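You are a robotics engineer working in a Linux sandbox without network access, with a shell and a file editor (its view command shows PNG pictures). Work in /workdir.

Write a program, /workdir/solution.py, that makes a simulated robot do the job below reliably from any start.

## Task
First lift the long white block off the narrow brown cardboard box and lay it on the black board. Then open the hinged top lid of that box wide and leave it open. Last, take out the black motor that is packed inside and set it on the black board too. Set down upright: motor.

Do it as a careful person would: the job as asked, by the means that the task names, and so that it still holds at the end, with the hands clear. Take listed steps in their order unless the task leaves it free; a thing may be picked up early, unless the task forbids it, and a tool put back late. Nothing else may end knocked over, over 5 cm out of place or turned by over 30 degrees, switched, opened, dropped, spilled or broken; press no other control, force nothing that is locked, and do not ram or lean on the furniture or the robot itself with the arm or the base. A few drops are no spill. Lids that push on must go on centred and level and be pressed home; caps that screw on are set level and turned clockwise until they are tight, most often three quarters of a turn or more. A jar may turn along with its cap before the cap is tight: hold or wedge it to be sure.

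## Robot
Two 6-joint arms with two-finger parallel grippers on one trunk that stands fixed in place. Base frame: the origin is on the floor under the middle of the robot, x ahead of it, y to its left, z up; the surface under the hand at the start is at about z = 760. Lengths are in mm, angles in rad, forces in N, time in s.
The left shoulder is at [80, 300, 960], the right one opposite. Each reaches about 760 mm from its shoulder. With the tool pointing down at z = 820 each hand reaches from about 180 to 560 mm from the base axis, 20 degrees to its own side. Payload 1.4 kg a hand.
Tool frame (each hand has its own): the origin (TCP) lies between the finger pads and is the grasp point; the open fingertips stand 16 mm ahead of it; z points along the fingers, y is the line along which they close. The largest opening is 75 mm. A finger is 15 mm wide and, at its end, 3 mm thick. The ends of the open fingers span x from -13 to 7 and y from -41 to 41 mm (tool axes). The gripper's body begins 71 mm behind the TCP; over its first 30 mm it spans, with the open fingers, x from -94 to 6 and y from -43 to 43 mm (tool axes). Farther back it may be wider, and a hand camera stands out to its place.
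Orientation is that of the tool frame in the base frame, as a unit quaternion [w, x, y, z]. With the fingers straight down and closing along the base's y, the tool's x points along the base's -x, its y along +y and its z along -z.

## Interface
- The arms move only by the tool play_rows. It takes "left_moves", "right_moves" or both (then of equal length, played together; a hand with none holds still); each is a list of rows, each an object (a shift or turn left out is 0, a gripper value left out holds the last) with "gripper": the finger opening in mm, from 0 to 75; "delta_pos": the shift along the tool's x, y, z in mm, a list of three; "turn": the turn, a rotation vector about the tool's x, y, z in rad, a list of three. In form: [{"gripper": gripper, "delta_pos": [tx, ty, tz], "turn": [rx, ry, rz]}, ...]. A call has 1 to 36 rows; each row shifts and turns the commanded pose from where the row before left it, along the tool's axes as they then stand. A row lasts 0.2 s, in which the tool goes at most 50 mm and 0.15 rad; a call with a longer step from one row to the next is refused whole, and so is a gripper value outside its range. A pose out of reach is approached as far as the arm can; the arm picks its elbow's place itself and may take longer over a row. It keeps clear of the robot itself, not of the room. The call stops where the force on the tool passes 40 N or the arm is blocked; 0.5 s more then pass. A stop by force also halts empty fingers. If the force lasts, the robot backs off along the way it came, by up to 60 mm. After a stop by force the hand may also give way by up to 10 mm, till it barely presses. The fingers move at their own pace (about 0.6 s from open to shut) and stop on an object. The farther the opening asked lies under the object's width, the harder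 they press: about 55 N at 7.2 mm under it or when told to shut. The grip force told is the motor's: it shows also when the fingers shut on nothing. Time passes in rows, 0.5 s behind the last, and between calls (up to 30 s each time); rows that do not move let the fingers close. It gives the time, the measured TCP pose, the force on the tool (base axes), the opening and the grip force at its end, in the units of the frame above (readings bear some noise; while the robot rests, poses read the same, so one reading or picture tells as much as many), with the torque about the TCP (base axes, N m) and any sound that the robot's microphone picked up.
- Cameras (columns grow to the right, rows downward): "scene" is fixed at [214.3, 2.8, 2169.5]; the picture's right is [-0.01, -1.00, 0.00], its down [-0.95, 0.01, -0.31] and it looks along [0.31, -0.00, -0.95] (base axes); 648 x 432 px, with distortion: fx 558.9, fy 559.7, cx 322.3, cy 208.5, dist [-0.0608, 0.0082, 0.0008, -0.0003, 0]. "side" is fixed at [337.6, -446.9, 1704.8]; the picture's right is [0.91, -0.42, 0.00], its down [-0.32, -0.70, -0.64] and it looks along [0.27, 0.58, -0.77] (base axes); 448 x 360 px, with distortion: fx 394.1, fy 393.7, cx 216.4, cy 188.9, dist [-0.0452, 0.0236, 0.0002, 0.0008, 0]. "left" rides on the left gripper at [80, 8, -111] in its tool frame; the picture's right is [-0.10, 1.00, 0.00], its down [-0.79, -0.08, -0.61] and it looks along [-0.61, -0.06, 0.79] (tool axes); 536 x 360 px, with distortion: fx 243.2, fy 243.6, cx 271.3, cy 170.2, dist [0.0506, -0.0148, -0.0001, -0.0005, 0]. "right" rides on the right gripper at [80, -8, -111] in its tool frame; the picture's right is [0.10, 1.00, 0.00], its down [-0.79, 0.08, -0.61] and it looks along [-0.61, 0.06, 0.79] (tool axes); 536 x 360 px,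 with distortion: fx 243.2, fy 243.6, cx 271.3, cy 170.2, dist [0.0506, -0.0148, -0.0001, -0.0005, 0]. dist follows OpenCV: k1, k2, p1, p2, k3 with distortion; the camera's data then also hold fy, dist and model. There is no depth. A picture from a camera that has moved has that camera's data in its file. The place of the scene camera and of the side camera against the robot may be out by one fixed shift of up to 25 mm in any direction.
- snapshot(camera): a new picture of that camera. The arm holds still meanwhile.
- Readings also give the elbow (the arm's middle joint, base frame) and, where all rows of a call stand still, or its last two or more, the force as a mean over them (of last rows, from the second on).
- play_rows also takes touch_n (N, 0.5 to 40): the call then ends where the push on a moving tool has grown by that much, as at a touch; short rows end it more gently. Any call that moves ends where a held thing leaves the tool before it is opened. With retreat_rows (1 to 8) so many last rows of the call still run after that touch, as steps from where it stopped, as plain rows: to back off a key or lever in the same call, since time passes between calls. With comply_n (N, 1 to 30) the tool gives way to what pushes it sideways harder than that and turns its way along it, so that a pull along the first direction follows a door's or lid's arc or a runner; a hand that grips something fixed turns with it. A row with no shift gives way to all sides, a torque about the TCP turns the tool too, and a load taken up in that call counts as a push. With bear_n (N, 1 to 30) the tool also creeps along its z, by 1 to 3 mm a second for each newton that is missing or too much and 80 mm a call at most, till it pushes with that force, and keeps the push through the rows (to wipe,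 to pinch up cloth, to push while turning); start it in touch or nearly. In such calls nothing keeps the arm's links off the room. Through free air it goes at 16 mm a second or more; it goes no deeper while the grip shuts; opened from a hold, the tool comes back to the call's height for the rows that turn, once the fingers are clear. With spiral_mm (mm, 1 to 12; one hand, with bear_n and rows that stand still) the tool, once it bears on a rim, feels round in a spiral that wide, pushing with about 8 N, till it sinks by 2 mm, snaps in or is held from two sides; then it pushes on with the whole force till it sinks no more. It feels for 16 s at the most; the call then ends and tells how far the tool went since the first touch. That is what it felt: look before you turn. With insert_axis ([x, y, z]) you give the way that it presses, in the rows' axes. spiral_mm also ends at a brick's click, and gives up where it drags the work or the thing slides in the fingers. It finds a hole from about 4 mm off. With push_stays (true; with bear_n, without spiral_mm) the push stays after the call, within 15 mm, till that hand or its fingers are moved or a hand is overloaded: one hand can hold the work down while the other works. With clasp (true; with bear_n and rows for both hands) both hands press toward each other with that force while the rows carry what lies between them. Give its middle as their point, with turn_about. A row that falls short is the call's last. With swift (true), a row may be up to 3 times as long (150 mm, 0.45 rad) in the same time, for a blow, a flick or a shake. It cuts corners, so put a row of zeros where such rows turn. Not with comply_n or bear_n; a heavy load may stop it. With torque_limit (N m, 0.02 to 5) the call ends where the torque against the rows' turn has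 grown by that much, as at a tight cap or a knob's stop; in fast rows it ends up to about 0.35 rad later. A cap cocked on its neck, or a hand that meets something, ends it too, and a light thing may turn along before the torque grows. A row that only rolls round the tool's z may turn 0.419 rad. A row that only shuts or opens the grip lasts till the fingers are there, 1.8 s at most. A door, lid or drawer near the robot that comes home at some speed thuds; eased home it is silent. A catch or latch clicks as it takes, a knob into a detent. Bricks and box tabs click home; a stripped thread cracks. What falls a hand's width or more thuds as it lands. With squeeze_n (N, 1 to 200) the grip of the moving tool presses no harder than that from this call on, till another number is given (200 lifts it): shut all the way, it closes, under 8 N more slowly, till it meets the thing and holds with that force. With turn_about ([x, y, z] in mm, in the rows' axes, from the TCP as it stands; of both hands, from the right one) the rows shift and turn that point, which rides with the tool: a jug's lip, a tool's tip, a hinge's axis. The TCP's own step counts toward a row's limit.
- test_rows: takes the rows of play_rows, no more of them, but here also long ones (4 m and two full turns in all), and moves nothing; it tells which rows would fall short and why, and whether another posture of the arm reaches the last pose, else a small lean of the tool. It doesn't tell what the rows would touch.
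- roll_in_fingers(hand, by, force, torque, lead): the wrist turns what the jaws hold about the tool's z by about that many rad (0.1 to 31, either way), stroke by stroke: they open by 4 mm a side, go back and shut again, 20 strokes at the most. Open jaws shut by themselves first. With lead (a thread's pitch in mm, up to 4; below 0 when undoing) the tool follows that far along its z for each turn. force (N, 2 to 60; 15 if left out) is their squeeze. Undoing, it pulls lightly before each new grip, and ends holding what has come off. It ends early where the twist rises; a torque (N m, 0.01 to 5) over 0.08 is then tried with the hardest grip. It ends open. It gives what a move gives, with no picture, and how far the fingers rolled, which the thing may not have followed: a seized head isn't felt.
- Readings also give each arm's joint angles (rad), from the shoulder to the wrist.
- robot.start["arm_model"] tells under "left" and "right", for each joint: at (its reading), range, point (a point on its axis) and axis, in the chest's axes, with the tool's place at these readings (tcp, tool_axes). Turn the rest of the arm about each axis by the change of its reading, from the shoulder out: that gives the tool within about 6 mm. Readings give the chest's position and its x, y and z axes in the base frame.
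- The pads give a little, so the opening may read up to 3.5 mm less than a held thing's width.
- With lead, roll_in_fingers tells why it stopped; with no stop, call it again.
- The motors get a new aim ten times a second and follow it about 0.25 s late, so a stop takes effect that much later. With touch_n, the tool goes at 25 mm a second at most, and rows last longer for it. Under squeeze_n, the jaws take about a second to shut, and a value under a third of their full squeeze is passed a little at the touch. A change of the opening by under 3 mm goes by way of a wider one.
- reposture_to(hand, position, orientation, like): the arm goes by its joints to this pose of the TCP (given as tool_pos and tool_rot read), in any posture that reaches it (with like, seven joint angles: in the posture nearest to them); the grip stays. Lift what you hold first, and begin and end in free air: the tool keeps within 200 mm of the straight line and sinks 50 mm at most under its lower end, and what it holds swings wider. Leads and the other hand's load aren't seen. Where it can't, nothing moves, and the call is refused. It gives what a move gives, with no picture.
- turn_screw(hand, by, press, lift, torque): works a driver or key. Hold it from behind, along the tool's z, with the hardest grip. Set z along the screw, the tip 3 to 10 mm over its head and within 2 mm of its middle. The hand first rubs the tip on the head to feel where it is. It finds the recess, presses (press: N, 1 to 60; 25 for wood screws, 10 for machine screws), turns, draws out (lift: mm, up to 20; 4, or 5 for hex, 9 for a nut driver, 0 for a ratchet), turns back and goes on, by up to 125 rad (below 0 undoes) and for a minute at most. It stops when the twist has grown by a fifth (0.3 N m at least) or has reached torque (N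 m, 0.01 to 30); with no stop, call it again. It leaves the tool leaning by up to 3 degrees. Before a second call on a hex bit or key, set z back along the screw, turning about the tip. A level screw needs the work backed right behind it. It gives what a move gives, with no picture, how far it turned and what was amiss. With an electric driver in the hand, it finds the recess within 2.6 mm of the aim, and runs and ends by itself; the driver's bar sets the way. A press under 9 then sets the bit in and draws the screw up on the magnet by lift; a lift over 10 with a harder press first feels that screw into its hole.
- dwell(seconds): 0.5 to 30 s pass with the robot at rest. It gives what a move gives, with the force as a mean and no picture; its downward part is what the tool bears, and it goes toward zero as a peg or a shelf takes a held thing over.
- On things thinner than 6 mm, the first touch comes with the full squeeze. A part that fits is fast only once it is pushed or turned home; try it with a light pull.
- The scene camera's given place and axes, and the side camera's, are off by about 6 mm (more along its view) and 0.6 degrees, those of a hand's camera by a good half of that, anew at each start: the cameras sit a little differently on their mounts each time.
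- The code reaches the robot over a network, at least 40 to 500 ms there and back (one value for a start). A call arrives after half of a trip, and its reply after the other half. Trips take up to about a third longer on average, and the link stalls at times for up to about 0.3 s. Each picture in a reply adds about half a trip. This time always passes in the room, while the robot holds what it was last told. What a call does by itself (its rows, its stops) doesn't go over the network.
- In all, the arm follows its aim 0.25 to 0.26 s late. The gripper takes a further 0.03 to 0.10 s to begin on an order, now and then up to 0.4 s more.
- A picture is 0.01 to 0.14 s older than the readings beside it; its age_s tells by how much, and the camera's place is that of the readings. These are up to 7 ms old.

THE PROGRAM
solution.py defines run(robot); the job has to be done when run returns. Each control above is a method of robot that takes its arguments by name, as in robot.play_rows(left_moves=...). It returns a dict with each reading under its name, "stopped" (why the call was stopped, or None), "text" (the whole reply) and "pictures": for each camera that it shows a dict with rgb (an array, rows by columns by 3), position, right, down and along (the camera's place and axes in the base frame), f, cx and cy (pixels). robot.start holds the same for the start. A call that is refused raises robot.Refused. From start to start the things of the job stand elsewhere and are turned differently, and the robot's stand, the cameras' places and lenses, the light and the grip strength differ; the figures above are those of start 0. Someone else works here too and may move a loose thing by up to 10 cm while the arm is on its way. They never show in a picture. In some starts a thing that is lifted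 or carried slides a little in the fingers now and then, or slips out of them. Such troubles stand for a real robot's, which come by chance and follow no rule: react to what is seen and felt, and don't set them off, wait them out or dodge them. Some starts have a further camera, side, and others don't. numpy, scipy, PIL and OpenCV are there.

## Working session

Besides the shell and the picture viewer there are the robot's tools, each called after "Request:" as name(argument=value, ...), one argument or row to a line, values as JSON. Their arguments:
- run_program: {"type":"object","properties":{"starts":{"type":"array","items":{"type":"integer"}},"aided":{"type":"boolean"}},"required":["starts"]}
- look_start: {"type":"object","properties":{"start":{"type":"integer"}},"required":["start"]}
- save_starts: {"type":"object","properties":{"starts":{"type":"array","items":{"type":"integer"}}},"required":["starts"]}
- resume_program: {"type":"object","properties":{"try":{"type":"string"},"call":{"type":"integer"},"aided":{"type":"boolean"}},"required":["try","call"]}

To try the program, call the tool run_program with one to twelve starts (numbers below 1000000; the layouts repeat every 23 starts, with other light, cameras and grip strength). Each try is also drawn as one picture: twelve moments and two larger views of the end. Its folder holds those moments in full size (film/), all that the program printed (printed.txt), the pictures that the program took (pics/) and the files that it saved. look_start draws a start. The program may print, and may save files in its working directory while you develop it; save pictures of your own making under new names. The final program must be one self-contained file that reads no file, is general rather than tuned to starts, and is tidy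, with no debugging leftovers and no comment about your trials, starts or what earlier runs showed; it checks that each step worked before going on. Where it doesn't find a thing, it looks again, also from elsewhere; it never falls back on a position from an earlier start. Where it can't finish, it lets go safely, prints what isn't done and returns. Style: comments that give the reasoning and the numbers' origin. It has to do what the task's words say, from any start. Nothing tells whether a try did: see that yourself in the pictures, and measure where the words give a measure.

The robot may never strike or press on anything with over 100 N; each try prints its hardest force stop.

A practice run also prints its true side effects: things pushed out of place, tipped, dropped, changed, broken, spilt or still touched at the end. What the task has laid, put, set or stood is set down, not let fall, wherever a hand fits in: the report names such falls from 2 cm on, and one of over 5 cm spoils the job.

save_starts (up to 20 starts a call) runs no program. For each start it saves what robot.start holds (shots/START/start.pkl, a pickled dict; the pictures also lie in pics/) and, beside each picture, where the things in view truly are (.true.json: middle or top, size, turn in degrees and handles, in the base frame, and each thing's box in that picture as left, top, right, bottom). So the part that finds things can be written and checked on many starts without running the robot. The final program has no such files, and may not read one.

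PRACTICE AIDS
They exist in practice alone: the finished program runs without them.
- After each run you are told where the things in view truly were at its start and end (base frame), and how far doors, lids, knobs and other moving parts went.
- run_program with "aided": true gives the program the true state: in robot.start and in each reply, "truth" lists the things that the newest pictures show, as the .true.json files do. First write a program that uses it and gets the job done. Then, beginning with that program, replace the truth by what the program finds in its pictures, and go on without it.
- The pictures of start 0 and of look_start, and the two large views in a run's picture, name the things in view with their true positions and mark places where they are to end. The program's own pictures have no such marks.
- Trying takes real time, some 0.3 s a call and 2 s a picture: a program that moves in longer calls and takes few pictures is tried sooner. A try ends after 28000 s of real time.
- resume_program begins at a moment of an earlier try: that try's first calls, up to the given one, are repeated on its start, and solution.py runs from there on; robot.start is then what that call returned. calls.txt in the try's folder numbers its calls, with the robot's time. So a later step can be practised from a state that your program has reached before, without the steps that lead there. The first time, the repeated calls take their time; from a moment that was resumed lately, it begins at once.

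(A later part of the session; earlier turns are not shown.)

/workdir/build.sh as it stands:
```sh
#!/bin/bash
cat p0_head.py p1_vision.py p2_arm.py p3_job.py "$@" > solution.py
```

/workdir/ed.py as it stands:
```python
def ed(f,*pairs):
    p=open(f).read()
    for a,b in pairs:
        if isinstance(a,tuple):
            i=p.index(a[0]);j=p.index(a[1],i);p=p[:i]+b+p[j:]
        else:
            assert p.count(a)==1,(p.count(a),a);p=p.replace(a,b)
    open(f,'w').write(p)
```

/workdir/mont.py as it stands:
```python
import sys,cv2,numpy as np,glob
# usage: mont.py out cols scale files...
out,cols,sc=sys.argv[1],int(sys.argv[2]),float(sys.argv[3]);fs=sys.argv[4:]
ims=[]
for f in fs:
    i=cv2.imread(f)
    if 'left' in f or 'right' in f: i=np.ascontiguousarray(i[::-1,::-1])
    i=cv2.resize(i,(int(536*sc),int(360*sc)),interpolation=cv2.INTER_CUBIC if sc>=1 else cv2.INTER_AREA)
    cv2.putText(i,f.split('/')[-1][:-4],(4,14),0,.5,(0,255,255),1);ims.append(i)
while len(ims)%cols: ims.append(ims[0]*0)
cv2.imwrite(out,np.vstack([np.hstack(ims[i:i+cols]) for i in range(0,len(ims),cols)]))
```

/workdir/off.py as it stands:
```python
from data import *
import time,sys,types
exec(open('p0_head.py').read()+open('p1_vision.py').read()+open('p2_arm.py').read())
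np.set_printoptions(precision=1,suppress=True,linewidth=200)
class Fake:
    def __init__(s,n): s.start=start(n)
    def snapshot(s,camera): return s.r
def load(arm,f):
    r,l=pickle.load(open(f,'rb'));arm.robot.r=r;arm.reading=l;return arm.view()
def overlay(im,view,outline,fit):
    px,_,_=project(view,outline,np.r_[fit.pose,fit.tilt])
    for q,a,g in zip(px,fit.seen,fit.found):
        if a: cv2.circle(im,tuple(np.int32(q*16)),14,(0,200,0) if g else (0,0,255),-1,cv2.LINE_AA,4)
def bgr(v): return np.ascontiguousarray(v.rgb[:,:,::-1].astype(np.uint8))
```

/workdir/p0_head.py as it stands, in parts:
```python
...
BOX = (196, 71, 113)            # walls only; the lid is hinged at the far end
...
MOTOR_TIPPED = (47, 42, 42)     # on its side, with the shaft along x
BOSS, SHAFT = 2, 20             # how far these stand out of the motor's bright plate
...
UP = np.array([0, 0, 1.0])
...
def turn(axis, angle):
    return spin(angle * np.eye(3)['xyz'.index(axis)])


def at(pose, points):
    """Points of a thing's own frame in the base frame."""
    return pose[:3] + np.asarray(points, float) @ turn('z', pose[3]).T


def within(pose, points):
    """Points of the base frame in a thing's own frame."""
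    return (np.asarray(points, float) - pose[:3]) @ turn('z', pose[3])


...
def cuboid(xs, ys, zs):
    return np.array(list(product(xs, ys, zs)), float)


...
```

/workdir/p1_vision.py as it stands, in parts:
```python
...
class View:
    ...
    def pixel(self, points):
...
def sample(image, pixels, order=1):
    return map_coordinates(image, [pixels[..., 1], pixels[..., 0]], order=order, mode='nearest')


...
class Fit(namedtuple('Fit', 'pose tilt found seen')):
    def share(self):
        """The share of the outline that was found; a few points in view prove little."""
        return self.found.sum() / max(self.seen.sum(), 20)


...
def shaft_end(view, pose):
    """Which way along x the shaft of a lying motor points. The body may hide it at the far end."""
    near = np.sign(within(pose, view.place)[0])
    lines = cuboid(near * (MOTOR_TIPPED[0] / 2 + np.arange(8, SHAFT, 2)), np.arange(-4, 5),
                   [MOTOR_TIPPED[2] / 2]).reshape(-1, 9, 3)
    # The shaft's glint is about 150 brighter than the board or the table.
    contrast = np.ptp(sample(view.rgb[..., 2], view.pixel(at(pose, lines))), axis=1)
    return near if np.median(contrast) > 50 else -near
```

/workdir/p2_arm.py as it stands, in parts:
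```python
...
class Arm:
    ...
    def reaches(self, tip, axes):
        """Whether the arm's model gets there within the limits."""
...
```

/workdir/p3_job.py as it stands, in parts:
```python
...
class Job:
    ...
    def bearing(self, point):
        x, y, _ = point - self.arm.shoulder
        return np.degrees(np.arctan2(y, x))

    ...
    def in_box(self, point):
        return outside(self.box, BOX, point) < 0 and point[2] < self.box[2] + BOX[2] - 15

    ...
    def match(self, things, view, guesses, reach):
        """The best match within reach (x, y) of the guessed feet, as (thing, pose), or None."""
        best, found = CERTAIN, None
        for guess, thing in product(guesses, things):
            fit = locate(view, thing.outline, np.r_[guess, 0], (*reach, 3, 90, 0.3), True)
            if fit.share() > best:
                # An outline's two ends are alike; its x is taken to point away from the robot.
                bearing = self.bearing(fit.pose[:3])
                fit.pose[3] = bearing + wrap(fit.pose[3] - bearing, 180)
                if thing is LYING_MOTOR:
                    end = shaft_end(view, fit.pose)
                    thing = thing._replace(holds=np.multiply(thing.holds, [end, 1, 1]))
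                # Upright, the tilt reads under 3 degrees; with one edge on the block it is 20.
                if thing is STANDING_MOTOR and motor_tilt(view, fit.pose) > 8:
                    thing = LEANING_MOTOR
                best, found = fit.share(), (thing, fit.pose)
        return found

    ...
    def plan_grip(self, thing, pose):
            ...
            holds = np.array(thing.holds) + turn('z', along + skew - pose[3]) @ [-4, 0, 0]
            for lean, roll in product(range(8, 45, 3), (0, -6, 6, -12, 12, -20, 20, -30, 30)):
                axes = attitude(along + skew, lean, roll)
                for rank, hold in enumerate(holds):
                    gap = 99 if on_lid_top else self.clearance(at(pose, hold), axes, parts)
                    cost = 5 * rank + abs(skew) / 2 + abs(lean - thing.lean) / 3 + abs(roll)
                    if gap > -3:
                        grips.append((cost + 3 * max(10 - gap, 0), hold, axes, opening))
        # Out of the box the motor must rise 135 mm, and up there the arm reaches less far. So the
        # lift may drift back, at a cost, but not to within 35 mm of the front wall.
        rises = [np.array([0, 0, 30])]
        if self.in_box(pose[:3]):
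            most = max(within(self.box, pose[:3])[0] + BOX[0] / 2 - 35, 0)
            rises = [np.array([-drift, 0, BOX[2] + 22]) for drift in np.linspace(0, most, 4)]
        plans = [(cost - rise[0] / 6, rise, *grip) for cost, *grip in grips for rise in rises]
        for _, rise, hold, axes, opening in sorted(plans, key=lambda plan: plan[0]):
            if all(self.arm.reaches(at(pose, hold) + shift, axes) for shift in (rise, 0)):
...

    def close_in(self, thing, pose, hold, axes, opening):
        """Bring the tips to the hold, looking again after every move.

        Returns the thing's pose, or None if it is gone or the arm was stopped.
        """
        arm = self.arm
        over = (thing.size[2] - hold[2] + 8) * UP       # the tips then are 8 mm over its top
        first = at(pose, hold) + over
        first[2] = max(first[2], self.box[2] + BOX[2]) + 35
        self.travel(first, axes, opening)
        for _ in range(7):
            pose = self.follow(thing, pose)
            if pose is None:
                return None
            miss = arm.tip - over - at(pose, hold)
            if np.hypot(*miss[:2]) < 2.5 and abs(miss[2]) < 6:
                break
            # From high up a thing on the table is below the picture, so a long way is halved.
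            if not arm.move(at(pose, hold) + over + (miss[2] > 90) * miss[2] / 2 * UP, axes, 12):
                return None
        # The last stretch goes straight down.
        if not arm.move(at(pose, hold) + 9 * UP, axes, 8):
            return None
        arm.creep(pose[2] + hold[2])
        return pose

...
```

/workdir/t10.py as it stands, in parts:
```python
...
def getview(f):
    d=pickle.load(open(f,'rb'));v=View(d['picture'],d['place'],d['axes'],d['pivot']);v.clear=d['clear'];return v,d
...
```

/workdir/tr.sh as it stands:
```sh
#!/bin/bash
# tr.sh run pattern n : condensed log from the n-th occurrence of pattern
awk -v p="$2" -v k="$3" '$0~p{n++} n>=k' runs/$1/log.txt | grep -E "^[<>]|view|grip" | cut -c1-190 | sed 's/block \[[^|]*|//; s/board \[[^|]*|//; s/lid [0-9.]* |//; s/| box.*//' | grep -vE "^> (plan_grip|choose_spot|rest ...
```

Request:
run_program(
  starts=[15,1,16,21],
  aided=true,
)

```text
start 15: the program ran to its end; ended at 497 s after 291 calls; force stops 0; side effects: boxed motor tipped; picture: runs/033_start15/film.png
truly, at the start (base frame, mm): white block middle [574.0, 157.0, 883.0]; black board middle [491.0, -84.0, 768.0], turned -169.0 degrees; cardboard box lid middle [588.0, 160.0, 874.0], turned to -0.0 degrees (shut 0.0, open 150.0); yellow sticky flag middle [524.0, -318.0, 760.0], turned 138.0 degrees; flat usb plug middle [466.0, 456.0, 764.0], turned -5.0 degrees; small screwdriver middle [563.0, -394.0, 767.0], turned -53.0 degrees; usb lead middle [616.0, 304.0, 764.0]; data plug middle [562.0, 456.0, 764.0], turned 30.0 degrees; cardboard box middle [591.0, 160.0, 816.0], turned 90.0 degrees; eraser middle [450.0, -520.0, 766.0], turned -110.0 degrees; driver bit middle [629.0, -398.0, 763.0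], turned -88.0 degrees; sticky note pad middle [610.0, -439.0, 769.0], turned -70.0 degrees; yellow sticky flag middle [489.0, -48.0, 779.0], turned 101.0 degrees; yellow pencil middle [664.0, -426.0, 764.0], turned -92.0 degrees; yellow sticky flag middle [493.0, 18.0, 777.0], turned 8.0 degrees; data lead middle [717.0, 243.0, 766.0]
truly, at the end (base frame, mm): white block middle [402.0, -14.0, 785.0]; black board middle [491.0, -84.0, 768.0], turned -169.0 degrees; cardboard box lid middle [769.0, 160.0, 936.0], turned to 142.5 degrees (shut 0.0, open 150.0); long stepper motor middle [587.0, 18.0, 798.0], turned 59.0 degrees; eraser middle [450.0, -520.0, 766.0], turned -110.0 degrees; flat usb plug middle [466.0, 456.0, 764.0], turned -5.0 degrees; marker pen middle [460.0, -650.0, 769.0], turned -78.0 degrees; cardboard box middle [590.0, 160.0, 816.0], turned 90.0 degrees; data plug middle [562.0, 456.0, 764.0], turned 30.0 degrees; usb lead middle [616.0, 304.0, 764.0]; yellow sticky flag middle [524.0, -318.0, 760.0], turned 138.0 degrees; yellow sticky flag middle [493.0, 18.0, 777.0], turned 8.0 degrees; small screwdriver middle [563.0, -394.0, 767.0], turned -53.0 degrees; sticky note pad middle [610.0, -439.0, 769.0], turned -70.0 degrees; driver bit middle [629.0, -398.0, 763.0], turned -88.0 degrees; yellow jar lid middle [711.0, -494.0, 844.0], turned -90.0 degrees
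truly, parts that move: cardboard box lid turns from 0 (shut) to 150 (open) degrees: -0 at the start, -0 to 142.5 on the way, 142.5 at the end; jog button slides from 0 (shut) to 3 (open) mm: -0 at the start, -0 to -0 on the way, -0 at the end; red stop knob slides from 0 (shut) to 7 (open) mm: 0 at the start, 0 to 0 on the way, 0 at the end; control box power switch turns from -9 (shut) to 9 (open) degrees: 9 at the start, 9 to 9 on the way, 9 at the end; self test button slides from 0 (shut) to 2 (open) mm: -0 at the start, -0 to -0 on the way, -0 at the end; home button slides from 0 (shut) to 2 (open) mm: -0 at the start, -0 to -0 on the way, -0 at the end; clear button slides from 0 (shut) to 2 (open) mm: -0 at the start, -0 to -0 on the way, -0 at the end
lay down -30 x 75
33.22539460719647
[562.    9.7 820.5]
Not done: the motor upright on the board (the motor could not be set on the board).

start 1: the program crashed; ended at 131 s after 112 calls; force stops 0; side effects: boxed motor is still touched; picture: runs/033_start1/film.png
truly, at the start (base frame, mm): white block middle [613.0, 160.0, 883.0]; black board middle [492.0, -98.0, 768.0], turned -96.0 degrees; cardboard box lid middle [588.0, 160.0, 874.0], turned to -0.0 degrees (shut 0.0, open 150.0); yellow sticky flag middle [524.0, -318.0, 760.0], turned 138.0 degrees; flat usb plug middle [466.0, 456.0, 764.0], turned -5.0 degrees; small screwdriver middle [563.0, -394.0, 767.0], turned -53.0 degrees; yellow sticky flag middle [459.0, -87.0, 779.0], turned 174.0 degrees; usb lead middle [616.0, 304.0, 764.0]; cardboard box middle [591.0, 160.0, 816.0], turned 90.0 degrees; eraser middle [450.0, -520.0, 766.0], turned -110.0 degrees; yellow sticky flag middle [395.0, -66.0, 777.0], turned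 81.0 degrees; driver bit middle [629.0, -398.0, 763.0], turned -88.0 degrees; sticky note pad middle [610.0, -439.0, 769.0], turned -70.0 degrees; yellow pencil middle [664.0, -426.0, 764.0], turned -92.0 degrees; data lead middle [717.0, 243.0, 766.0]; jog button middle [630.0, 570.0, 803.0], slid to -0.0 (shut 0.0, open 3.0)
truly, at the end (base frame, mm): white block middle [456.0, 30.0, 785.0]; black board middle [492.0, -98.0, 768.0], turned -96.0 degrees; cardboard box lid middle [770.0, 160.0, 934.0], turned to 144.2 degrees (shut 0.0, open 150.0); long stepper motor middle [574.0, 12.0, 874.0], turned 90.0 degrees; cardboard box middle [590.0, 161.0, 816.0], turned 90.0 degrees; yellow sticky flag middle [459.0, -87.0, 779.0], turned 174.0 degrees; home button middle [752.0, -40.0, 797.0], slid to -0.0 (shut 0.0, open 2.0); clear button middle [752.0, -62.0, 796.0], slid to -0.0 (shut 0.0, open 2.0); yellow sticky flag middle [395.0, -66.0, 777.0], turned 81.0 degrees; control box power switch middle [752.0, -86.0, 796.0], turned to 9.0 degrees (shut -9.0, open 9.0); eraser middle [450.0, -520.0, 766.0], turned -110.0 degrees; control box middle [830.0, -48.0, 798.0], turned -90.0 degrees; marker pen middle [460.0, -650.0, 769.0], turned -78.0 degrees; data lead middle [717.0, 243.0, 766.0]; white stand middle [908.0, -45.0, 844.0], turned -90.0 degrees; usb lead middle [616.0, 304.0, 764.0]
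truly, parts that move: cardboard box lid turns from 0 (shut) to 150 (open) degrees: -0 at the start, -0 to 144.2 on the way, 144.2 at the end; jog button slides from 0 (shut) to 3 (open) mm: -0 at the start, -0 to -0 on the way, -0 at the end; red stop knob slides from 0 (shut) to 7 (open) mm: 0 at the start, 0 to 0 on the way, 0 at the end; self test button slides from 0 (shut) to 2 (open) mm: -0 at the start, -0 to -0 on the way, -0 at the end; home button slides from 0 (shut) to 2 (open) mm: -0 at the start, -0 to -0 on the way, -0 at the end; clear button slides from 0 (shut) to 2 (open) mm: -0 at the start, -0 to -0 on the way, -0 at the end; control box power switch turns from -9 (shut) to 9 (open) degrees: 9 at the start, 9 to 9 on the way, 9 at the end
lay down 0 y 72
35.4230365609456
None
Traceback (most recent call last):
  File "solution.py", line 1298, in run
    step()
    ~~~~^^
  File "solution.py", line 1290, in <lambda>
    ('the motor upright on the board', lambda: job.transfer('motor'))]
                                               ~~~~~~~~~~~~^^^^^^^^^
  File "solution.py", line 1357, in w
    try: r=fn(s,*a,**k)
           ~~^^^^^^^^^^
  File "solution.py", line 1155, in transfer
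    if not (self.pick(*found, *grip) and self.put()):
                                         ~~~~~~~~^^
  File "solution.py", line 1357, in w
    try: r=fn(s,*a,**k)
           ~~^^^^^^^^^^
  File "solution.py", line 1108, in put
    if not (self.carry(*hand_at(thing, spot + [0, 0, 12, 0]), 8) and self.touch_down(spot[2])):
                                                                     ~~~~~~~~~~~~~~~^^^^^^^^^
  File "solution.py", line 1390, in tilted
    arm.move(arm.tip+50*UP,pace=10);arm.move(p+50*UP,ax,10);arm.move(p+15*UP,ax,10);arm.creep(p[2])
                                             ~^~~~~~
TypeError: unsupported operand type(s) for +: 'NoneType' and 'float'

start 16: the program crashed; ended at 171 s after 119 calls; force stops 0; side effects: boxed motor is still touched; picture: runs/033_start16/film.png
truly, at the start (base frame, mm): white block middle [633.0, 207.0, 883.0]; black board middle [482.0, -68.0, 769.0], turned 105.0 degrees; cardboard box lid middle [588.0, 210.0, 874.0], turned to -0.0 degrees (shut 0.0, open 150.0); yellow sticky flag middle [524.0, -268.0, 760.0], turned 138.0 degrees; eraser middle [450.0, -470.0, 766.0], turned -110.0 degrees; small screwdriver middle [563.0, -344.0, 767.0], turned -53.0 degrees; cardboard box middle [591.0, 210.0, 816.0], turned 90.0 degrees; flat usb plug middle [466.0, 506.0, 764.0], turned -5.0 degrees; usb lead middle [616.0, 354.0, 764.0]; sticky note pad middle [610.0, -389.0, 769.0], turned -70.0 degrees; driver bit middle [629.0, -348.0, 763.0], turned -88.0 degrees; data plug middle [562.0, 506.0, 764.0], turned 30.0 degrees; yellow sticky flag middle [517.0, -64.0, 779.0], turned 15.0 degrees; yellow pencil middle [664.0, -376.0, 764.0], turned -92.0 degrees; yellow sticky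 flag middle [584.0, -63.0, 777.0], turned -78.0 degrees; marker pen middle [460.0, -600.0, 769.0], turned -78.0 degrees
truly, at the end (base frame, mm): white block middle [432.0, 34.0, 785.0]; black board middle [482.0, -68.0, 769.0], turned 105.0 degrees; cardboard box lid middle [769.0, 209.0, 936.0], turned to 142.2 degrees (shut 0.0, open 150.0); long stepper motor middle [541.0, 66.0, 853.0], turned 89.0 degrees; yellow sticky flag middle [517.0, -64.0, 779.0], turned 15.0 degrees; cardboard box middle [591.0, 210.0, 816.0], turned 90.0 degrees; yellow sticky flag middle [584.0, -63.0, 777.0], turned -78.0 degrees; home button middle [752.0, 10.0, 797.0], slid to -0.0 (shut 0.0, open 2.0); clear button middle [752.0, -12.0, 796.0], slid to -0.0 (shut 0.0, open 2.0); control box power switch middle [752.0, -36.0, 796.0], turned to 9.0 degrees (shut -9.0, open 9.0); eraser middle [450.0, -470.0, 766.0], turned -110.0 degrees; marker pen middle [460.0, -600.0, 769.0], turned -78.0 degrees; control box middle [830.0, 2.0, 798.0], turned -90.0 degrees; data lead middle [717.0, 293.0, 766.0]; usb lead middle [616.0, 354.0, 764.0]; white stand middle [908.0, 5.0, 844.0], turned -90.0 degrees
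truly, parts that move: cardboard box lid turns from 0 (shut) to 150 (open) degrees: -0 at the start, -0 to 142.2 on the way, 142.2 at the end; jog button slides from 0 (shut) to 3 (open) mm: -0 at the start, -0 to -0 on the way, -0 at the end; self test button slides from 0 (shut) to 2 (open) mm: -0 at the start, -0 to -0 on the way, -0 at the end; home button slides from 0 (shut) to 2 (open) mm: -0 at the start, -0 to -0 on the way, -0 at the end; clear button slides from 0 (shut) to 2 (open) mm: -0 at the start, -0 to -0 on the way, -0 at the end; control box power switch turns from -9 (shut) to 9 (open) degrees: 9 at the start, 9 to 9 on the way, 9 at the end
lay down 0 x 75
33.22539460719647
None
Traceback (most recent call last):
  File "solution.py", line 1298, in run
    step()
    ~~~~^^
  File "solution.py", line 1290, in <lambda>
    ('the motor upright on the board', lambda: job.transfer('motor'))]
                                               ~~~~~~~~~~~~^^^^^^^^^
  File "solution.py", line 1357, in w
    try: r=fn(s,*a,**k)
           ~~^^^^^^^^^^
  File "solution.py", line 1155, in transfer
    if not (self.pick(*found, *grip) and self.put()):
                                         ~~~~~~~~^^
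  File "solution.py", line 1357, in w
    try: r=fn(s,*a,**k)
           ~~^^^^^^^^^^
  File "solution.py", line 1108, in put
    if not (self.carry(*hand_at(thing, spot + [0, 0, 12, 0]), 8) and self.touch_down(spot[2])):
                                                                     ~~~~~~~~~~~~~~~^^^^^^^^^
  File "solution.py", line 1390, in tilted
    arm.move(arm.tip+50*UP,pace=10);arm.move(p+50*UP,ax,10);arm.move(p+15*UP,ax,10);arm.creep(p[2])
                                             ~^~~~~~
TypeError: unsupported operand type(s) for +: 'NoneType' and 'float'

start 21: the program ran to its end; ended at 236 s after 219 calls; force stops 0; side effects: none; picture: runs/033_start21/film.png
truly, at the start (base frame, mm): white block middle [613.0, 160.0, 883.0]; black board middle [493.0, -116.0, 769.0], turned -98.0 degrees; cardboard box lid middle [588.0, 160.0, 874.0], turned to -0.0 degrees (shut 0.0, open 150.0); yellow sticky flag middle [524.0, -318.0, 760.0], turned 138.0 degrees; flat usb plug middle [466.0, 456.0, 764.0], turned -5.0 degrees; small screwdriver middle [563.0, -394.0, 767.0], turned -53.0 degrees; yellow sticky flag middle [460.0, -105.0, 779.0], turned 172.0 degrees; yellow sticky flag middle [397.0, -81.0, 777.0], turned 79.0 degrees; usb lead middle [616.0, 304.0, 764.0]; cardboard box middle [591.0, 160.0, 816.0], turned 90.0 degrees; eraser middle [450.0, -520.0, 766.0], turned -110.0 degrees; data plug middle [562.0, 456.0, 764.0], turned 30.0 degrees; driver bit middle [629.0, -398.0, 763.0], turned -88.0 degrees; sticky note pad middle [610.0, -439.0, 769.0], turned -70.0 degrees; yellow pencil middle [664.0, -426.0, 764.0], turned -92.0 degrees; data lead middle [717.0, 243.0, 766.0]
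truly, at the end (base frame, mm): white block middle [449.0, 23.0, 785.0]; black board middle [493.0, -116.0, 769.0], turned -98.0 degrees; cardboard box lid middle [776.0, 160.0, 925.0], turned to 150.0 degrees (shut 0.0, open 150.0); long stepper motor middle [594.0, -17.0, 811.0], turned -10.0 degrees; eraser middle [450.0, -520.0, 766.0], turned -110.0 degrees; flat usb plug middle [466.0, 456.0, 764.0], turned -5.0 degrees; marker pen middle [460.0, -650.0, 769.0], turned -78.0 degrees; cardboard box middle [591.0, 160.0, 816.0], turned 90.0 degrees; data plug middle [562.0, 456.0, 764.0], turned 30.0 degrees; usb lead middle [616.0, 304.0, 764.0]; yellow sticky flag middle [524.0, -318.0, 760.0], turned 138.0 degrees; small screwdriver middle [563.0, -394.0, 767.0], turned -53.0 degrees; sticky note pad middle [610.0, -439.0, 769.0], turned -70.0 degrees; driver bit middle [629.0, -398.0, 763.0], turned -88.0 degrees; yellow jar lid middle [711.0, -494.0, 844.0], turned -90.0 degrees; yellow pencil middle [664.0, -426.0, 764.0], turned -92.0 degrees
truly, parts that move: cardboard box lid turns from 0 (shut) to 150 (open) degrees: -0 at the start, -0 to 150 on the way, 150 at the end; jog button slides from 0 (shut) to 3 (open) mm: -0 at the start, -0 to -0 on the way, -0 at the end; red stop knob slides from 0 (shut) to 7 (open) mm: 0 at the start, 0 to 0 on the way, 0 at the end; self test button slides from 0 (shut) to 2 (open) mm: -0 at the start, -0 to -0 on the way, -0 at the end; home button slides from 0 (shut) to 2 (open) mm: -0 at the start, -0 to -0 on the way, -0 at the end; clear button slides from 0 (shut) to 2 (open) mm: -0 at the start, -0 to -0 on the way, -0 at the end; control box power switch turns from -9 (shut) to 9 (open) degrees: 9 at the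 start, 9 to 9 on the way, 9 at the end
lay down -60 x 75
33.22539460719647
[528.7 -64.4 816.8]
```

```bash
cd /workdir; ./tr.sh 033_start21 'choose_spot motor' 2 | head -40; ./tr.sh 033_start15 'choose_spot motor' 2 | head -70
```

```text
< choose_spot [511.2 -54.9 779.6   0.3]
  view 33    motor [513,3,941] 89 3 
  view 34    motor [522,-47,837] 90 2 
   t156 grip 1 tip [529.9 -64.3 822.8] aim None lean 79 bend 75 F [-1  2 -1] op 30.4  
< put False
   t162 grip 1 tip [493.  -39.5 929.2] aim None lean 33 bend 30 F [ 1 -2  0] op 30.1  
  view 35    motor [539,-66,798] 82 90 
  view 36    motor [539,-66,798] 82 90 
< look_at_box None
> look_round motor
  view 37    motor [539,-66,798] 82 90 
< look_round [544.5 -65.4 779.4  38.2] (47, 42, 42) 20
< plan_grip [-43.4   1.   15. ] head 23 lean 44 roll -6 20.70552360820166
> pick motor 20.70552360820166
  view 38    motor [539,-66,798] 82 90 
  view 39    motor [539,-66,798] 82 90 
  view 40    motor [539,-66,798] 82 90 
  view 41    motor [539,-66,798] 82 90 
   t190 grip 1 tip [518.2 -92.6 787. ] aim None lean 45 bend 33 F [-1  1  2] op 5.2  
> stand_up
   t196 grip 1 tip [496.1 -75.8 851.9] aim None lean 41 bend 29 F [ 0  0 -6] op 4.7  
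< stand_up None
< pick True
> put
< choose_spot [564.7 -14.  781.2   0.5]
  view 42    motor [504,-54,850] 13 25 
  view 43    motor [567,-10,850] -10 23 
< touch_down True
   t214 grip 1 tip [574.6 -24.  836.4] aim None lean 45 bend 54 F [0 0 0] op 29.9  
< put True
> look_round motor
  view 44    motor [594,-17,811] -10 0 
< look_round [591.  -19.7 780.8  -8.4] (42, 42, 67) 24
< rests_on_board True
< transfer None
> transfer block
> look_round block
  view 45    motor [594,-17,811] -10 0 
< look_round [444.4  14.7 775.7  -0.2] (118, 24, 16) 44
< rests_on_board True
< choose_spot [570.   21.2 783.3   1.2]
  view 28    motor [538,58,912] 89 2 
  view 29    motor [572,34,854] 89 1 
  view 30    motor [575,31,840] 90 1 
   t220 grip 1 tip [563.7  10.7 822.7] aim None lean 79 bend 45 F [-3  4  1] op 30.3  
< put False
   t227 grip 1 tip [539.7  24.5 917.5] aim None lean 29 bend 30 F [ 7 -5  1] op 30.2  
  view 31    motor [587,18,798] -124 90 
  view 32    motor [587,18,798] -124 90 
< look_at_box None
> look_round motor
  view 33    motor [587,18,798] -124 90 
< look_round [585.3  21.2 784.3  57.9] (47, 42, 42) 20
< plan_grip [35.6  1.  15. ] head 43 lean 32 roll -12 20.70552360820166
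> pick motor 20.70552360820166
  view 34    motor [587,18,798] -124 90 
  view 35    motor [587,18,798] -124 90 
  view 36    motor [587,18,798] -124 90 
< pick False
   t253 grip 1 tip [609.1  50.4 817.2] aim None lean 33 bend 9 F [-24  15  -3] op 21.2  
  view 37    motor [587,18,798] -124 90 
  view 38    motor [587,18,798] -124 90 
< look_at_box None
> look_round motor
  view 39    motor [587,18,798] -124 90 
< look_round [590.1  18.2 784.1  57.4] (47, 42, 42) 20
< plan_grip [-43.5   0.   15. ] head 57 lean 17 roll -20 20.0
> pick motor 20.0
  view 40    motor [587,18,798] -124 90 
  view 41    motor [587,18,798] 59 90 
< pick False
   t281 grip 1 tip [579.5 -31.3 837. ] aim None lean 27 bend 7 F [-8  6  0] op 19.9  
  view 42    motor [587,18,798] 59 90 
  view 43    motor [587,18,798] 59 90 
< look_at_box None
> look_round motor
  view 44    motor [587,18,798] 59 90 
< look_round [590.9  17.8 783.2  57.4] (47, 42, 42) 20
< plan_grip [-43.5   0.   15. ] head 57 lean 17 roll -20 20.0
> pick motor 20.0
  view 45    motor [587,18,798] 59 90 
  view 46    motor [587,18,798] 59 90 
< pick False
   t308 grip 1 tip [576.  -29.7 829.1] aim None lean 26 bend 7 F [-10   7   0] op 19.9  
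  view 47    motor [587,18,798] 59 90 
  view 48    motor [587,18,798] 59 90 
< look_at_box None
> look_round motor
  view 49    motor [587,18,798] 59 90 
< look_round [590.7  17.6 784.2  57.3] (47, 42, 42) 20
< plan_grip [-43.5   0.   15. ] head 57 lean 17 roll -20 20.0
> pick motor 20.0
  view 50    motor [587,18,798] 59 90 
  view 51    motor [587,18,798] 59 90 
  view 52    motor [587,18,798] 59 90 
< pick False
   t338 grip 1 tip [581.8 -23.5 820.9] aim None lean 26 bend -1 F [ 1  0 -3] op 19.5  
  view 53    motor [587,18,798] 59 90 
  view 54    motor [587,18,798] 59 90 
< look_at_box None
> look_round motor
  view 55    motor [587,18,798] 59 90 
< look_round [584.3  20.8 783.8  57.9] (47, 42, 42) 20
< plan_grip [35.6  1.  15. ] head 43 lean 32 roll -12 20.70552360820166
> pick motor 20.70552360820166
  view 56    motor [587,18,798] 59 90 
  view 57    motor [587,18,798] 59 90 
  view 58    motor [587,18,798] 59 90 
< pick False
   t367 grip 1 tip [611.9  54.4 821.3] aim None lean 33 bend 7 F [-20  10  -2] op 21.1  
```

```bash
cd /workdir; awk '/pick motor 20/{n++} n>=1' runs/033_start15/log.txt | cut -c1-170 | sed 's/block \[[^|]*|//; s/board \[[^|]*|//; s/lid [0-9.]* |//; s/| box.*//' | head -62; python3 mont.py v/a.png 3 0.9 runs/033_start15/ov0{33,34,35,36,39,40}_left.jpg
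```

```text
> pick motor 20.70552360820166
   t244 mv 10 tip [569.   64.2 943.2] aim [570.6  66.9 933. ] lean 35 bend 30 F [-10   7  -4] op 21.2  
   t246 mv 1 tip [571.8  67.9 914.8] aim [570.6  66.9 913.5] lean 34 bend 33 F [ 6 -4  2] op 21.2  
  view 34    motor [587,18,798] -124 90 
     fit ['MOTOR_SIDE']  [594.2  12.1 785.8  59.5] [-0.1 -0.1] 0.80 20
   t249 mv 8 tip [609.6  45.7 834.2] aim [611.3  43.3 835.8] lean 34 bend 16 F [-11   6  -1] op 21.2  
  view 35    motor [587,18,798] -124 90 
     fit ['MOTOR_SIDE']  [599.9  15.5 780.6  59.4] [-0.2  0. ] 0.95 40
   t251 mv 1 tip [622.3  42.9 839.7] aim [617.2  46.7 830.6] lean 35 bend 6 F [-6  3  2] op 21.2  
  view 36    motor [587,18,798] -124 90 
     fit ['MOTOR_SIDE']  [597.6  11.5 779.7  59.2] [ 0. -0.] 0.03 40
< pick False
   t253 grip 1 tip [609.1  50.4 817.2] aim None lean 33 bend 9 F [-24  15  -3] op 21.2  
   t255 mv 4 tip [590.3  60.4 848. ] aim [587.3  60.4 852.2] lean 33 bend 28 F [12 -8  2] op 21.2  
> look_at_box motor
   t257 mv 4 tip [564.4  71.8 945.4] aim [557.5  75.2 933. ] lean 34 bend 31 F [ 8 -6  3] op 21.2  
   t260 mv 8 tip [471.  154.9 996.9] aim [ 474.9  152.6 1000.5] lean 15 bend 41 F [ 4 -1  0] op 74.9  
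  view 37    motor [587,18,798] -124 90 
     fit ['OPEN_BOX']  [590.9 156.4 767.    1.2] [-0.7  0.7] 0.97 95
     fit ['MOTOR_IN_BOX'] W [679.1 198.4 770.1  56.7] [ 0. -0.] 0.28 40
   t262 mv 3 tip [533.2 153.3 936.1] aim [533.  155.2 927. ] lean 17 bend 34 F [-1  0  0] op 74.9  
  view 38    motor [587,18,798] -124 90 
     fit ['OPEN_BOX']  [591.2 154.8 765.5   1.2] [ 0.6 -0.8] 0.96 69
     fit ['MOTOR_IN_BOX'] W [551.7 148.8 768.6   1.2] [-0. -0.] 0.25 40
< look_at_box None
> look_round motor
   t265 mv 4 tip [484.5  42.8 921.2] aim [485.8  41.7 931.2] lean 22 bend 52 F [ 3 -2  1] op 74.9  
  view 39    motor [587,18,798] -124 90 
     fit ['BOARD_TOP']  [493.9 -92.3 767.3  12.1] [-0.4  0.7] 0.95 43
     fit ['MOTOR_TOP'] W [461.1  34.8 786.  -80.4] [ 0. -0.] 0.41 34
     fit ['MOTOR_SIDE'] W [467.9   5.5 783.  -75.1] [-0. -0.] 0.40 40
     fit ['MOTOR_TOP'] W [477.2 -27.2 783.3 -78. ] [-0. -0.] 0.38 40
     fit ['MOTOR_SIDE'] W [467.9   5.4 782.9 -75.1] [-0. -0.] 0.40 40
     fit ['MOTOR_TOP'] W [584.2  16.5 788.1  57.2] [ 0.  -0.1] 0.62 40
     fit ['MOTOR_SIDE'] W [590.1  18.2 784.1  57.4] [ 0. -0.] 1.00 40
     fit ['MOTOR_TOP'] W [592.3 246.  765.6 -59.2] [ 0. -0.] 0.45 10
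     fit ['MOTOR_SIDE'] W [598.2 248.5 765.3  27.2] [-0.  0.] 0.55 16
     fit ['MOTOR_TOP'] W [741.7 241.4 765.9 -36.5] [ 0. -0.] 0.70 18
     fit ['MOTOR_SIDE'] W [730.4 253.7 765.4 -83.1] [-0.  0.] 0.75 20
< look_round [590.1  18.2 784.1  57.4] (47, 42, 42) 20
> plan_grip motor
< plan_grip [-43.5   0.   15. ] head 57 lean 17 roll -20 20.0
> pick motor 20.0
   t274 mv 12 tip [537.9   1.  945.5] aim [536.2   0.7 933. ] lean 27 bend 28 F [-5  3 -2] op 19.9  
   t275 mv 1 tip [534.8   0.8 912.4] aim [536.2   0.7 913.5] lean 26 bend 33 F [ 7 -5  1] op 19.9  
  view 40    motor [587,18,798] -124 90 
     fit ['MOTOR_SIDE']  [600.9   5.  781.6  59. ] [-0.2 -0. ] 1.00 40
   t279 mv 9 tip [583.8 -34.2 844.4] aim [578.5 -32.3 831.6] lean 28 bend 7 F [-3  2  0] op 19.9  
  view 41    motor [587,18,798] 59 90 
     fit ['MOTOR_SIDE']  [595.    8.4 780.8  60.1] [-0.  0.] 0.10 15
< pick False
   t281 grip 1 tip [579.5 -31.3 837. ] aim None lean 27 bend 7 F [-8  6  0] op 19.9  
   t283 mv 5 tip [547.   -9.  855.3] aim [549.1 -11.9 872. ] lean 25 bend 34 F [10 -9  1] op 19.9  
> look_at_box motor
   t285 mv 3 tip [526.9   3.8 929.2] aim [526.7   3.9 933. ] lean 25 bend 31 F [ 0  0 -4] op 19.9  
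   t288 mv 10 tip [ 476.7  148.6 1002.1] aim [ 476.2  152.5 1000.5] lean 17 bend 40 F [-1  0 -2] op 74.6  
  view 42    motor [587,18,798] 59 90 
     fit ['OPEN_BOX']  [590.9 155.7 767.3   1.1] [-0.5  0.7] 0.97 94
     fit ['MOTOR_IN_BOX'] W [676.5 198.5 770.4  56.8] [ 0. -0.] 0.28 40
   t290 mv 3 tip [528.  155.9 939.5] aim [532.9 154.6 927.3] lean 17 bend 37 F [-12   4  -4] op 74.6  
  view 43    motor [587,18,798] 59 90 
     fit ['OPEN_BOX']  [590.8 155.6 764.6   1.1] [ 0.4 -0.7] 0.94 71
```

View /workdir/v/a.png

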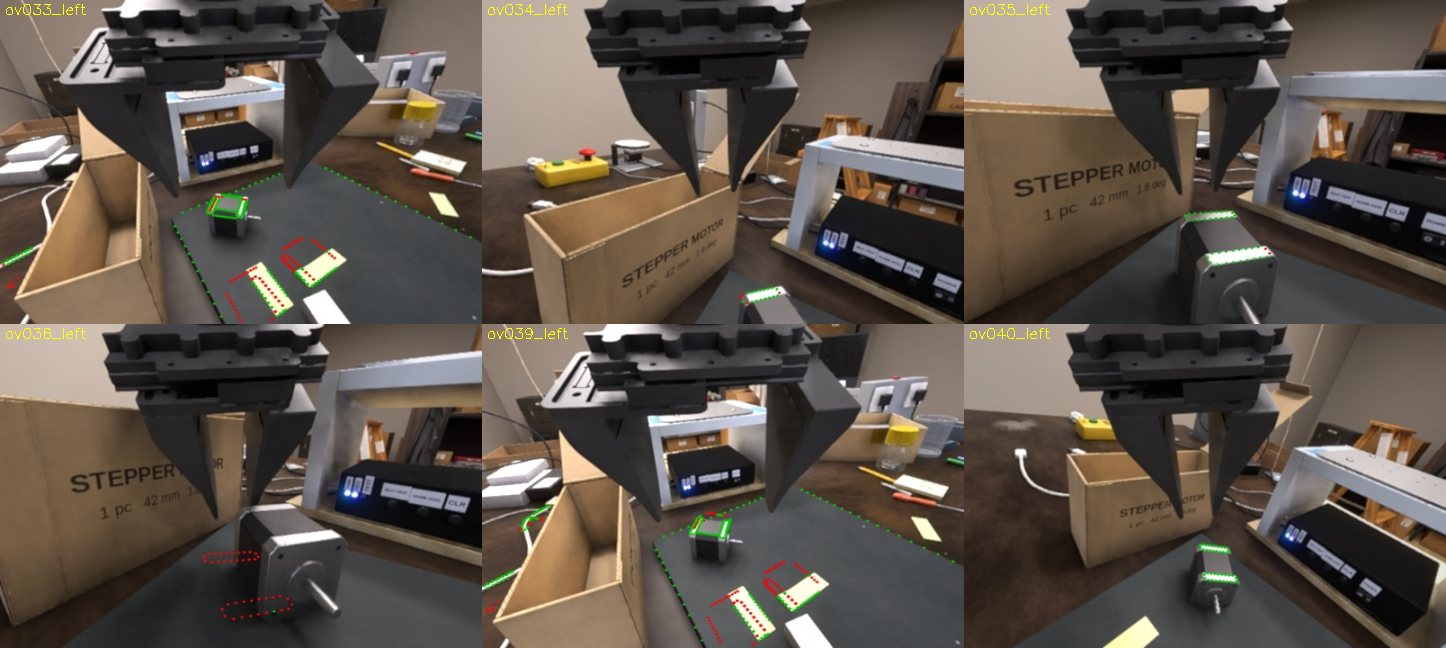

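```bash
cd /workdir; cat t10.py | head -30; grep -l "(47, 42, 42)" runs/*/log.txt; grep -lE "motor \[[0-9,-]*\] -?[0-9]+ (8[5-9]|9[0-5])" runs/*/log.txt
```

```text
from off import *
def getview(f):
    d=pickle.load(open(f,'rb'));v=View(d['picture'],d['place'],d['axes'],d['pivot']);v.clear=d['clear'];return v,d
if __name__=='__main__':
  for n in (3,4,5,8):
    v,d=getview(f'runs/012_start0/view{n:03d}.pkl');b=locate(v,SHUT_BOX,d['box'],(5,5,4,1.5,1.2));v.straighten(-np.r_[b.tilt,0])
    for sz in (2,.1):
        f=locate(v,BLOCK_SIDES,b.pose+[0,0,115,0],(110,60,sz,90,.3),True);print(within(b.pose,f.pose[:3]),f.pose[3],f.share(),f.seen.sum())
runs/023_start3/log.txt
runs/023_start7/log.txt
runs/033_start15/log.txt
runs/033_start21/log.txt
runs/022_start50/log.txt
runs/033_start15/log.txt
runs/033_start21/log.txt
```

```bash
cd /workdir; cat > t28.py <<'E'
from t10 import *
import re,glob
out=[]
for run in ('023_start3','023_start7','033_start15','033_start21'):
    n=None
    for l in open(f'runs/{run}/log.txt'):
        m=re.match(r'  view (\d+)',l)
        if m: n=int(m[1])
        m=re.match(r"     fit \['MOTOR_SIDE'\] W \[(.*?)\] \[.*\] ([\d.]+) (\d+)",l)
        if m and float(m[2])>.7 and int(m[3])>30:
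            pose=np.array(m[1].split(),float);v,d=getview(f'runs/{run}/view{n:03d}.pkl')
            res=[]
            for end in (1,-1):
                lines=cuboid(end*(MOTOR_TIPPED[0]/2+np.arange(8,SHAFT,2)),np.arange(-7,8),[21]).reshape(-1,15,3)
                s=sample(v.rgb[...,2],v.pixel(at(pose,lines)))
                res.append((np.median(np.ptp(s,axis=1)),np.median(np.ptp(s[:,3:-3],axis=1)),np.median(s.max(1)-np.maximum(s[:,0],s[:,-1]))))
            print(run,n,pose,within(pose,v.place),np.array(res).tolist().__repr__()[:0],np.round(res).ravel(),shaft_end(v,pose))
            im=bgr(v);c=np.int32(v.pixel(at(pose,21*UP)));
            for end,col in ((1,(0,0,255)),(-1,(255,0,0))):
                for q in v.pixel(at(pose,cuboid([end*31.5,end*41.5],[-7,7],[21]))): im[int(q[1]),int(q[0])]=col
            im=cv2.copyMakeBorder(im,60,60,60,60,0);out.append(cv2.resize(im[c[1]+10:c[1]+110,c[0]+10:c[0]+110][::-1,::-1],None,fx=3,fy=3,interpolation=0))
while len(out)%5: out.append(out[0]*0)
cv2.imwrite('v/a.png',np.vstack([np.hstack(out[i:i+5]) for i in range(0,len(out),5)]))
E
python3 t28.py
```

```text
023_start7 41 [ 586.8 -279.5  777.2   89.9] [355.  227.4 259.7]  [ 3.  2.  0. 72. 58. 16.] -1.0
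023_start7 41 [730.7  48.8 775.7  87.2] [  8.9 371.6 261.2]  [ 3.  2.  0. 15. 10.  0.] -1.0
033_start15 33 [585.3  21.2 784.3  57.9] [-67.  218.  230.3]  [ 7.  5.  0. 95.  8.  0.] 1.0
033_start15 39 [590.1  18.2 784.1  57.4] [-69.  222.5 228.5]  [ 16.   4.   0. 134. 134. 106.] -1.0
033_start15 44 [590.9  17.8 783.2  57.4] [-69.5 220.7 230.3]  [ 20.   5.   0. 139. 139. 115.] -1.0
033_start15 49 [590.7  17.6 784.2  57.3] [-67.8 220.1 229.1]  [ 10.   7.   0. 144. 143. 124.] -1.0
033_start15 55 [584.3  20.8 783.8  57.9] [-66.2 212.6 231.8]  [  8.   4.   0. 109.  12.   0.] 1.0
033_start15 61 [590.7  18.6 784.3  57.7] [-69.  220.4 227.8]  [ 16.   5.   0. 124. 124. 101.] -1.0
033_start15 70 [591.3  17.1 784.5  57.6] [-68.7 223.8 229.3]  [ 15.   4.   0. 113. 113.  96.] -1.0
033_start15 75 [591.2  18.8 784.   57.6] [-67.4 219.4 232.1]  [ 10.   5.   0. 129. 129. 107.] -1.0
033_start15 80 [590.9  19.1 783.5  57.7] [-68.5 219.9 229.2]  [ 12.   4.   0. 119. 119. 103.] -1.0
033_start21 37 [544.5 -65.4 779.4  38.2] [-43.  227.6 231.1]  [  5.   2.   0. 107. 107.  92.] -1.0
033_start21 37 [544.5 -65.4 779.4  38.2] [-43.  227.6 231.1]  [  5.   2.   0. 107. 107.  92.] -1.0
```

View /workdir/v/a.png

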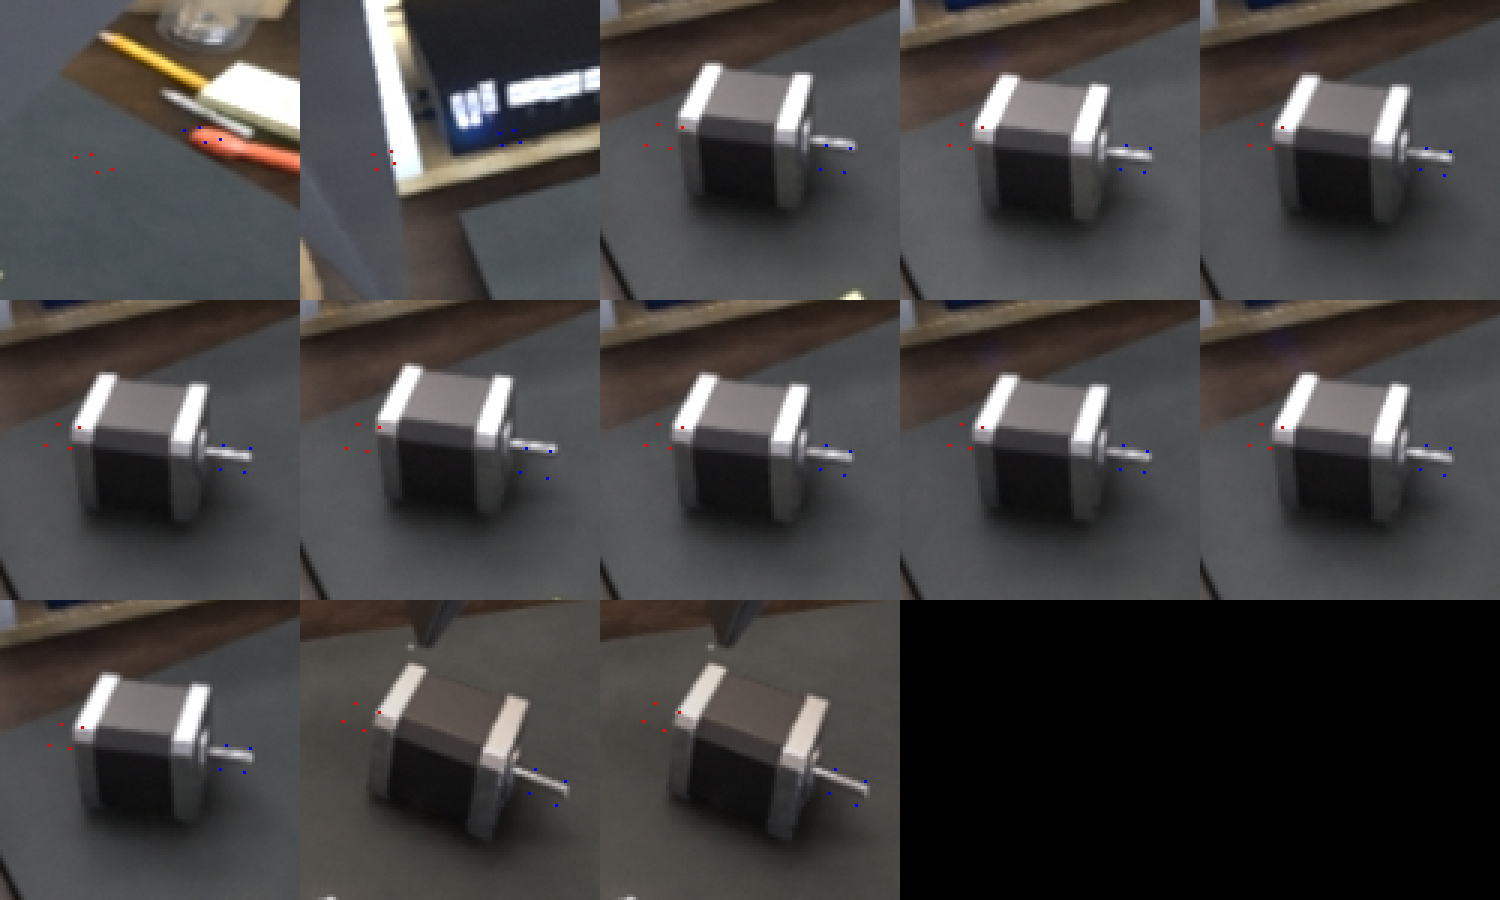

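```bash
cd /workdir; python3 - <<'E'
from ed import ed
ed('p1_vision.py',
("""    lines = cuboid(near * (MOTOR_TIPPED[0] / 2 + np.arange(8, SHAFT, 2)), np.arange(-4, 5),
                   [MOTOR_TIPPED[2] / 2]).reshape(-1, 9, 3)
    # The shaft's glint is about 150 brighter than the board or the table.
""","""    # Lines across the shaft; seen from the side, the pose may be out by 7 mm along them.
    lines = cuboid(near * (MOTOR_TIPPED[0] / 2 + np.arange(8, SHAFT, 2)), np.arange(-12, 13),
                   [MOTOR_TIPPED[2] / 2]).reshape(-1, 25, 3)
    # The shaft's glint is 100 or more brighter than the board or the table.
"""),
("""    def share(self):
        \"\"\"The share of the outline that was found; a few points in view prove little.\"\"\"
        return self.found.sum() / max(self.seen.sum(), 20)
""","""    def share(self, least=20):
        \"\"\"The share of the outline that was found; fewer than least points in view prove less.\"\"\"
        return self.found.sum() / max(self.seen.sum(), least)
"""))
ed('p3_job.py',
("            if fit.share() > best:\n","            if fit.share(26) > best:\n"),
("best, found = fit.share(), (thing, fit.pose)","best, found = fit.share(26), (thing, fit.pose)"),
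(("        # Out of the box the motor must rise","    def close_in("),
'''        # Away from the box the thing's place is less sure, so 15 mm of reach to spare are welcome.
        spare = 0 if on_lid_top else 15 * turn('z', self.bearing(pose[:3]))[:, 0]
        lifts = [(0, 30 * UP + spare), (30, 30 * UP)]
        if self.in_box(pose[:3]):
            # Out of the box the motor must rise 135 mm, and up there the arm reaches less far. So
            # the lift may drift back, at a cost, but not to within 35 mm of the front wall.
            most = max(within(self.box, pose[:3])[0] + BOX[0] / 2 - 35, 0)
            lifts = [(drift / 6, [-drift, 0, BOX[2] + 22]) for drift in np.linspace(0, most, 4)]
        plans = [(cost + extra, lift, *grip) for cost, *grip in grips for extra, lift in lifts]
        for _, lift, hold, axes, opening in sorted(plans, key=lambda plan: plan[0]):
            if all(self.arm.reaches(at(pose, hold) + shift, axes) for shift in (lift, 0)):
                return hold, axes, opening
        return None

'''))
E
python3 t28.py | cut -c1-30,95-; ./build.sh dbg.py
```

```text
023_start7 41 [ 586.8 -279.5  0
023_start7 41 [730.7  48.8 775
033_start15 33 [585.3  21.2 78
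033_start15 39 [590.1  18.2 78-1.0
033_start15 44 [590.9  17.8 78-1.0
033_start15 49 [590.7  17.6 78-1.0
033_start15 55 [584.3  20.8 78-1.0
033_start15 61 [590.7  18.6 78-1.0
033_start15 70 [591.3  17.1 78-1.0
033_start15 75 [591.2  18.8 78-1.0
033_start15 80 [590.9  19.1 78-1.0
033_start21 37 [544.5 -65.4 77-1.0
033_start21 37 [544.5 -65.4 77-1.0
```

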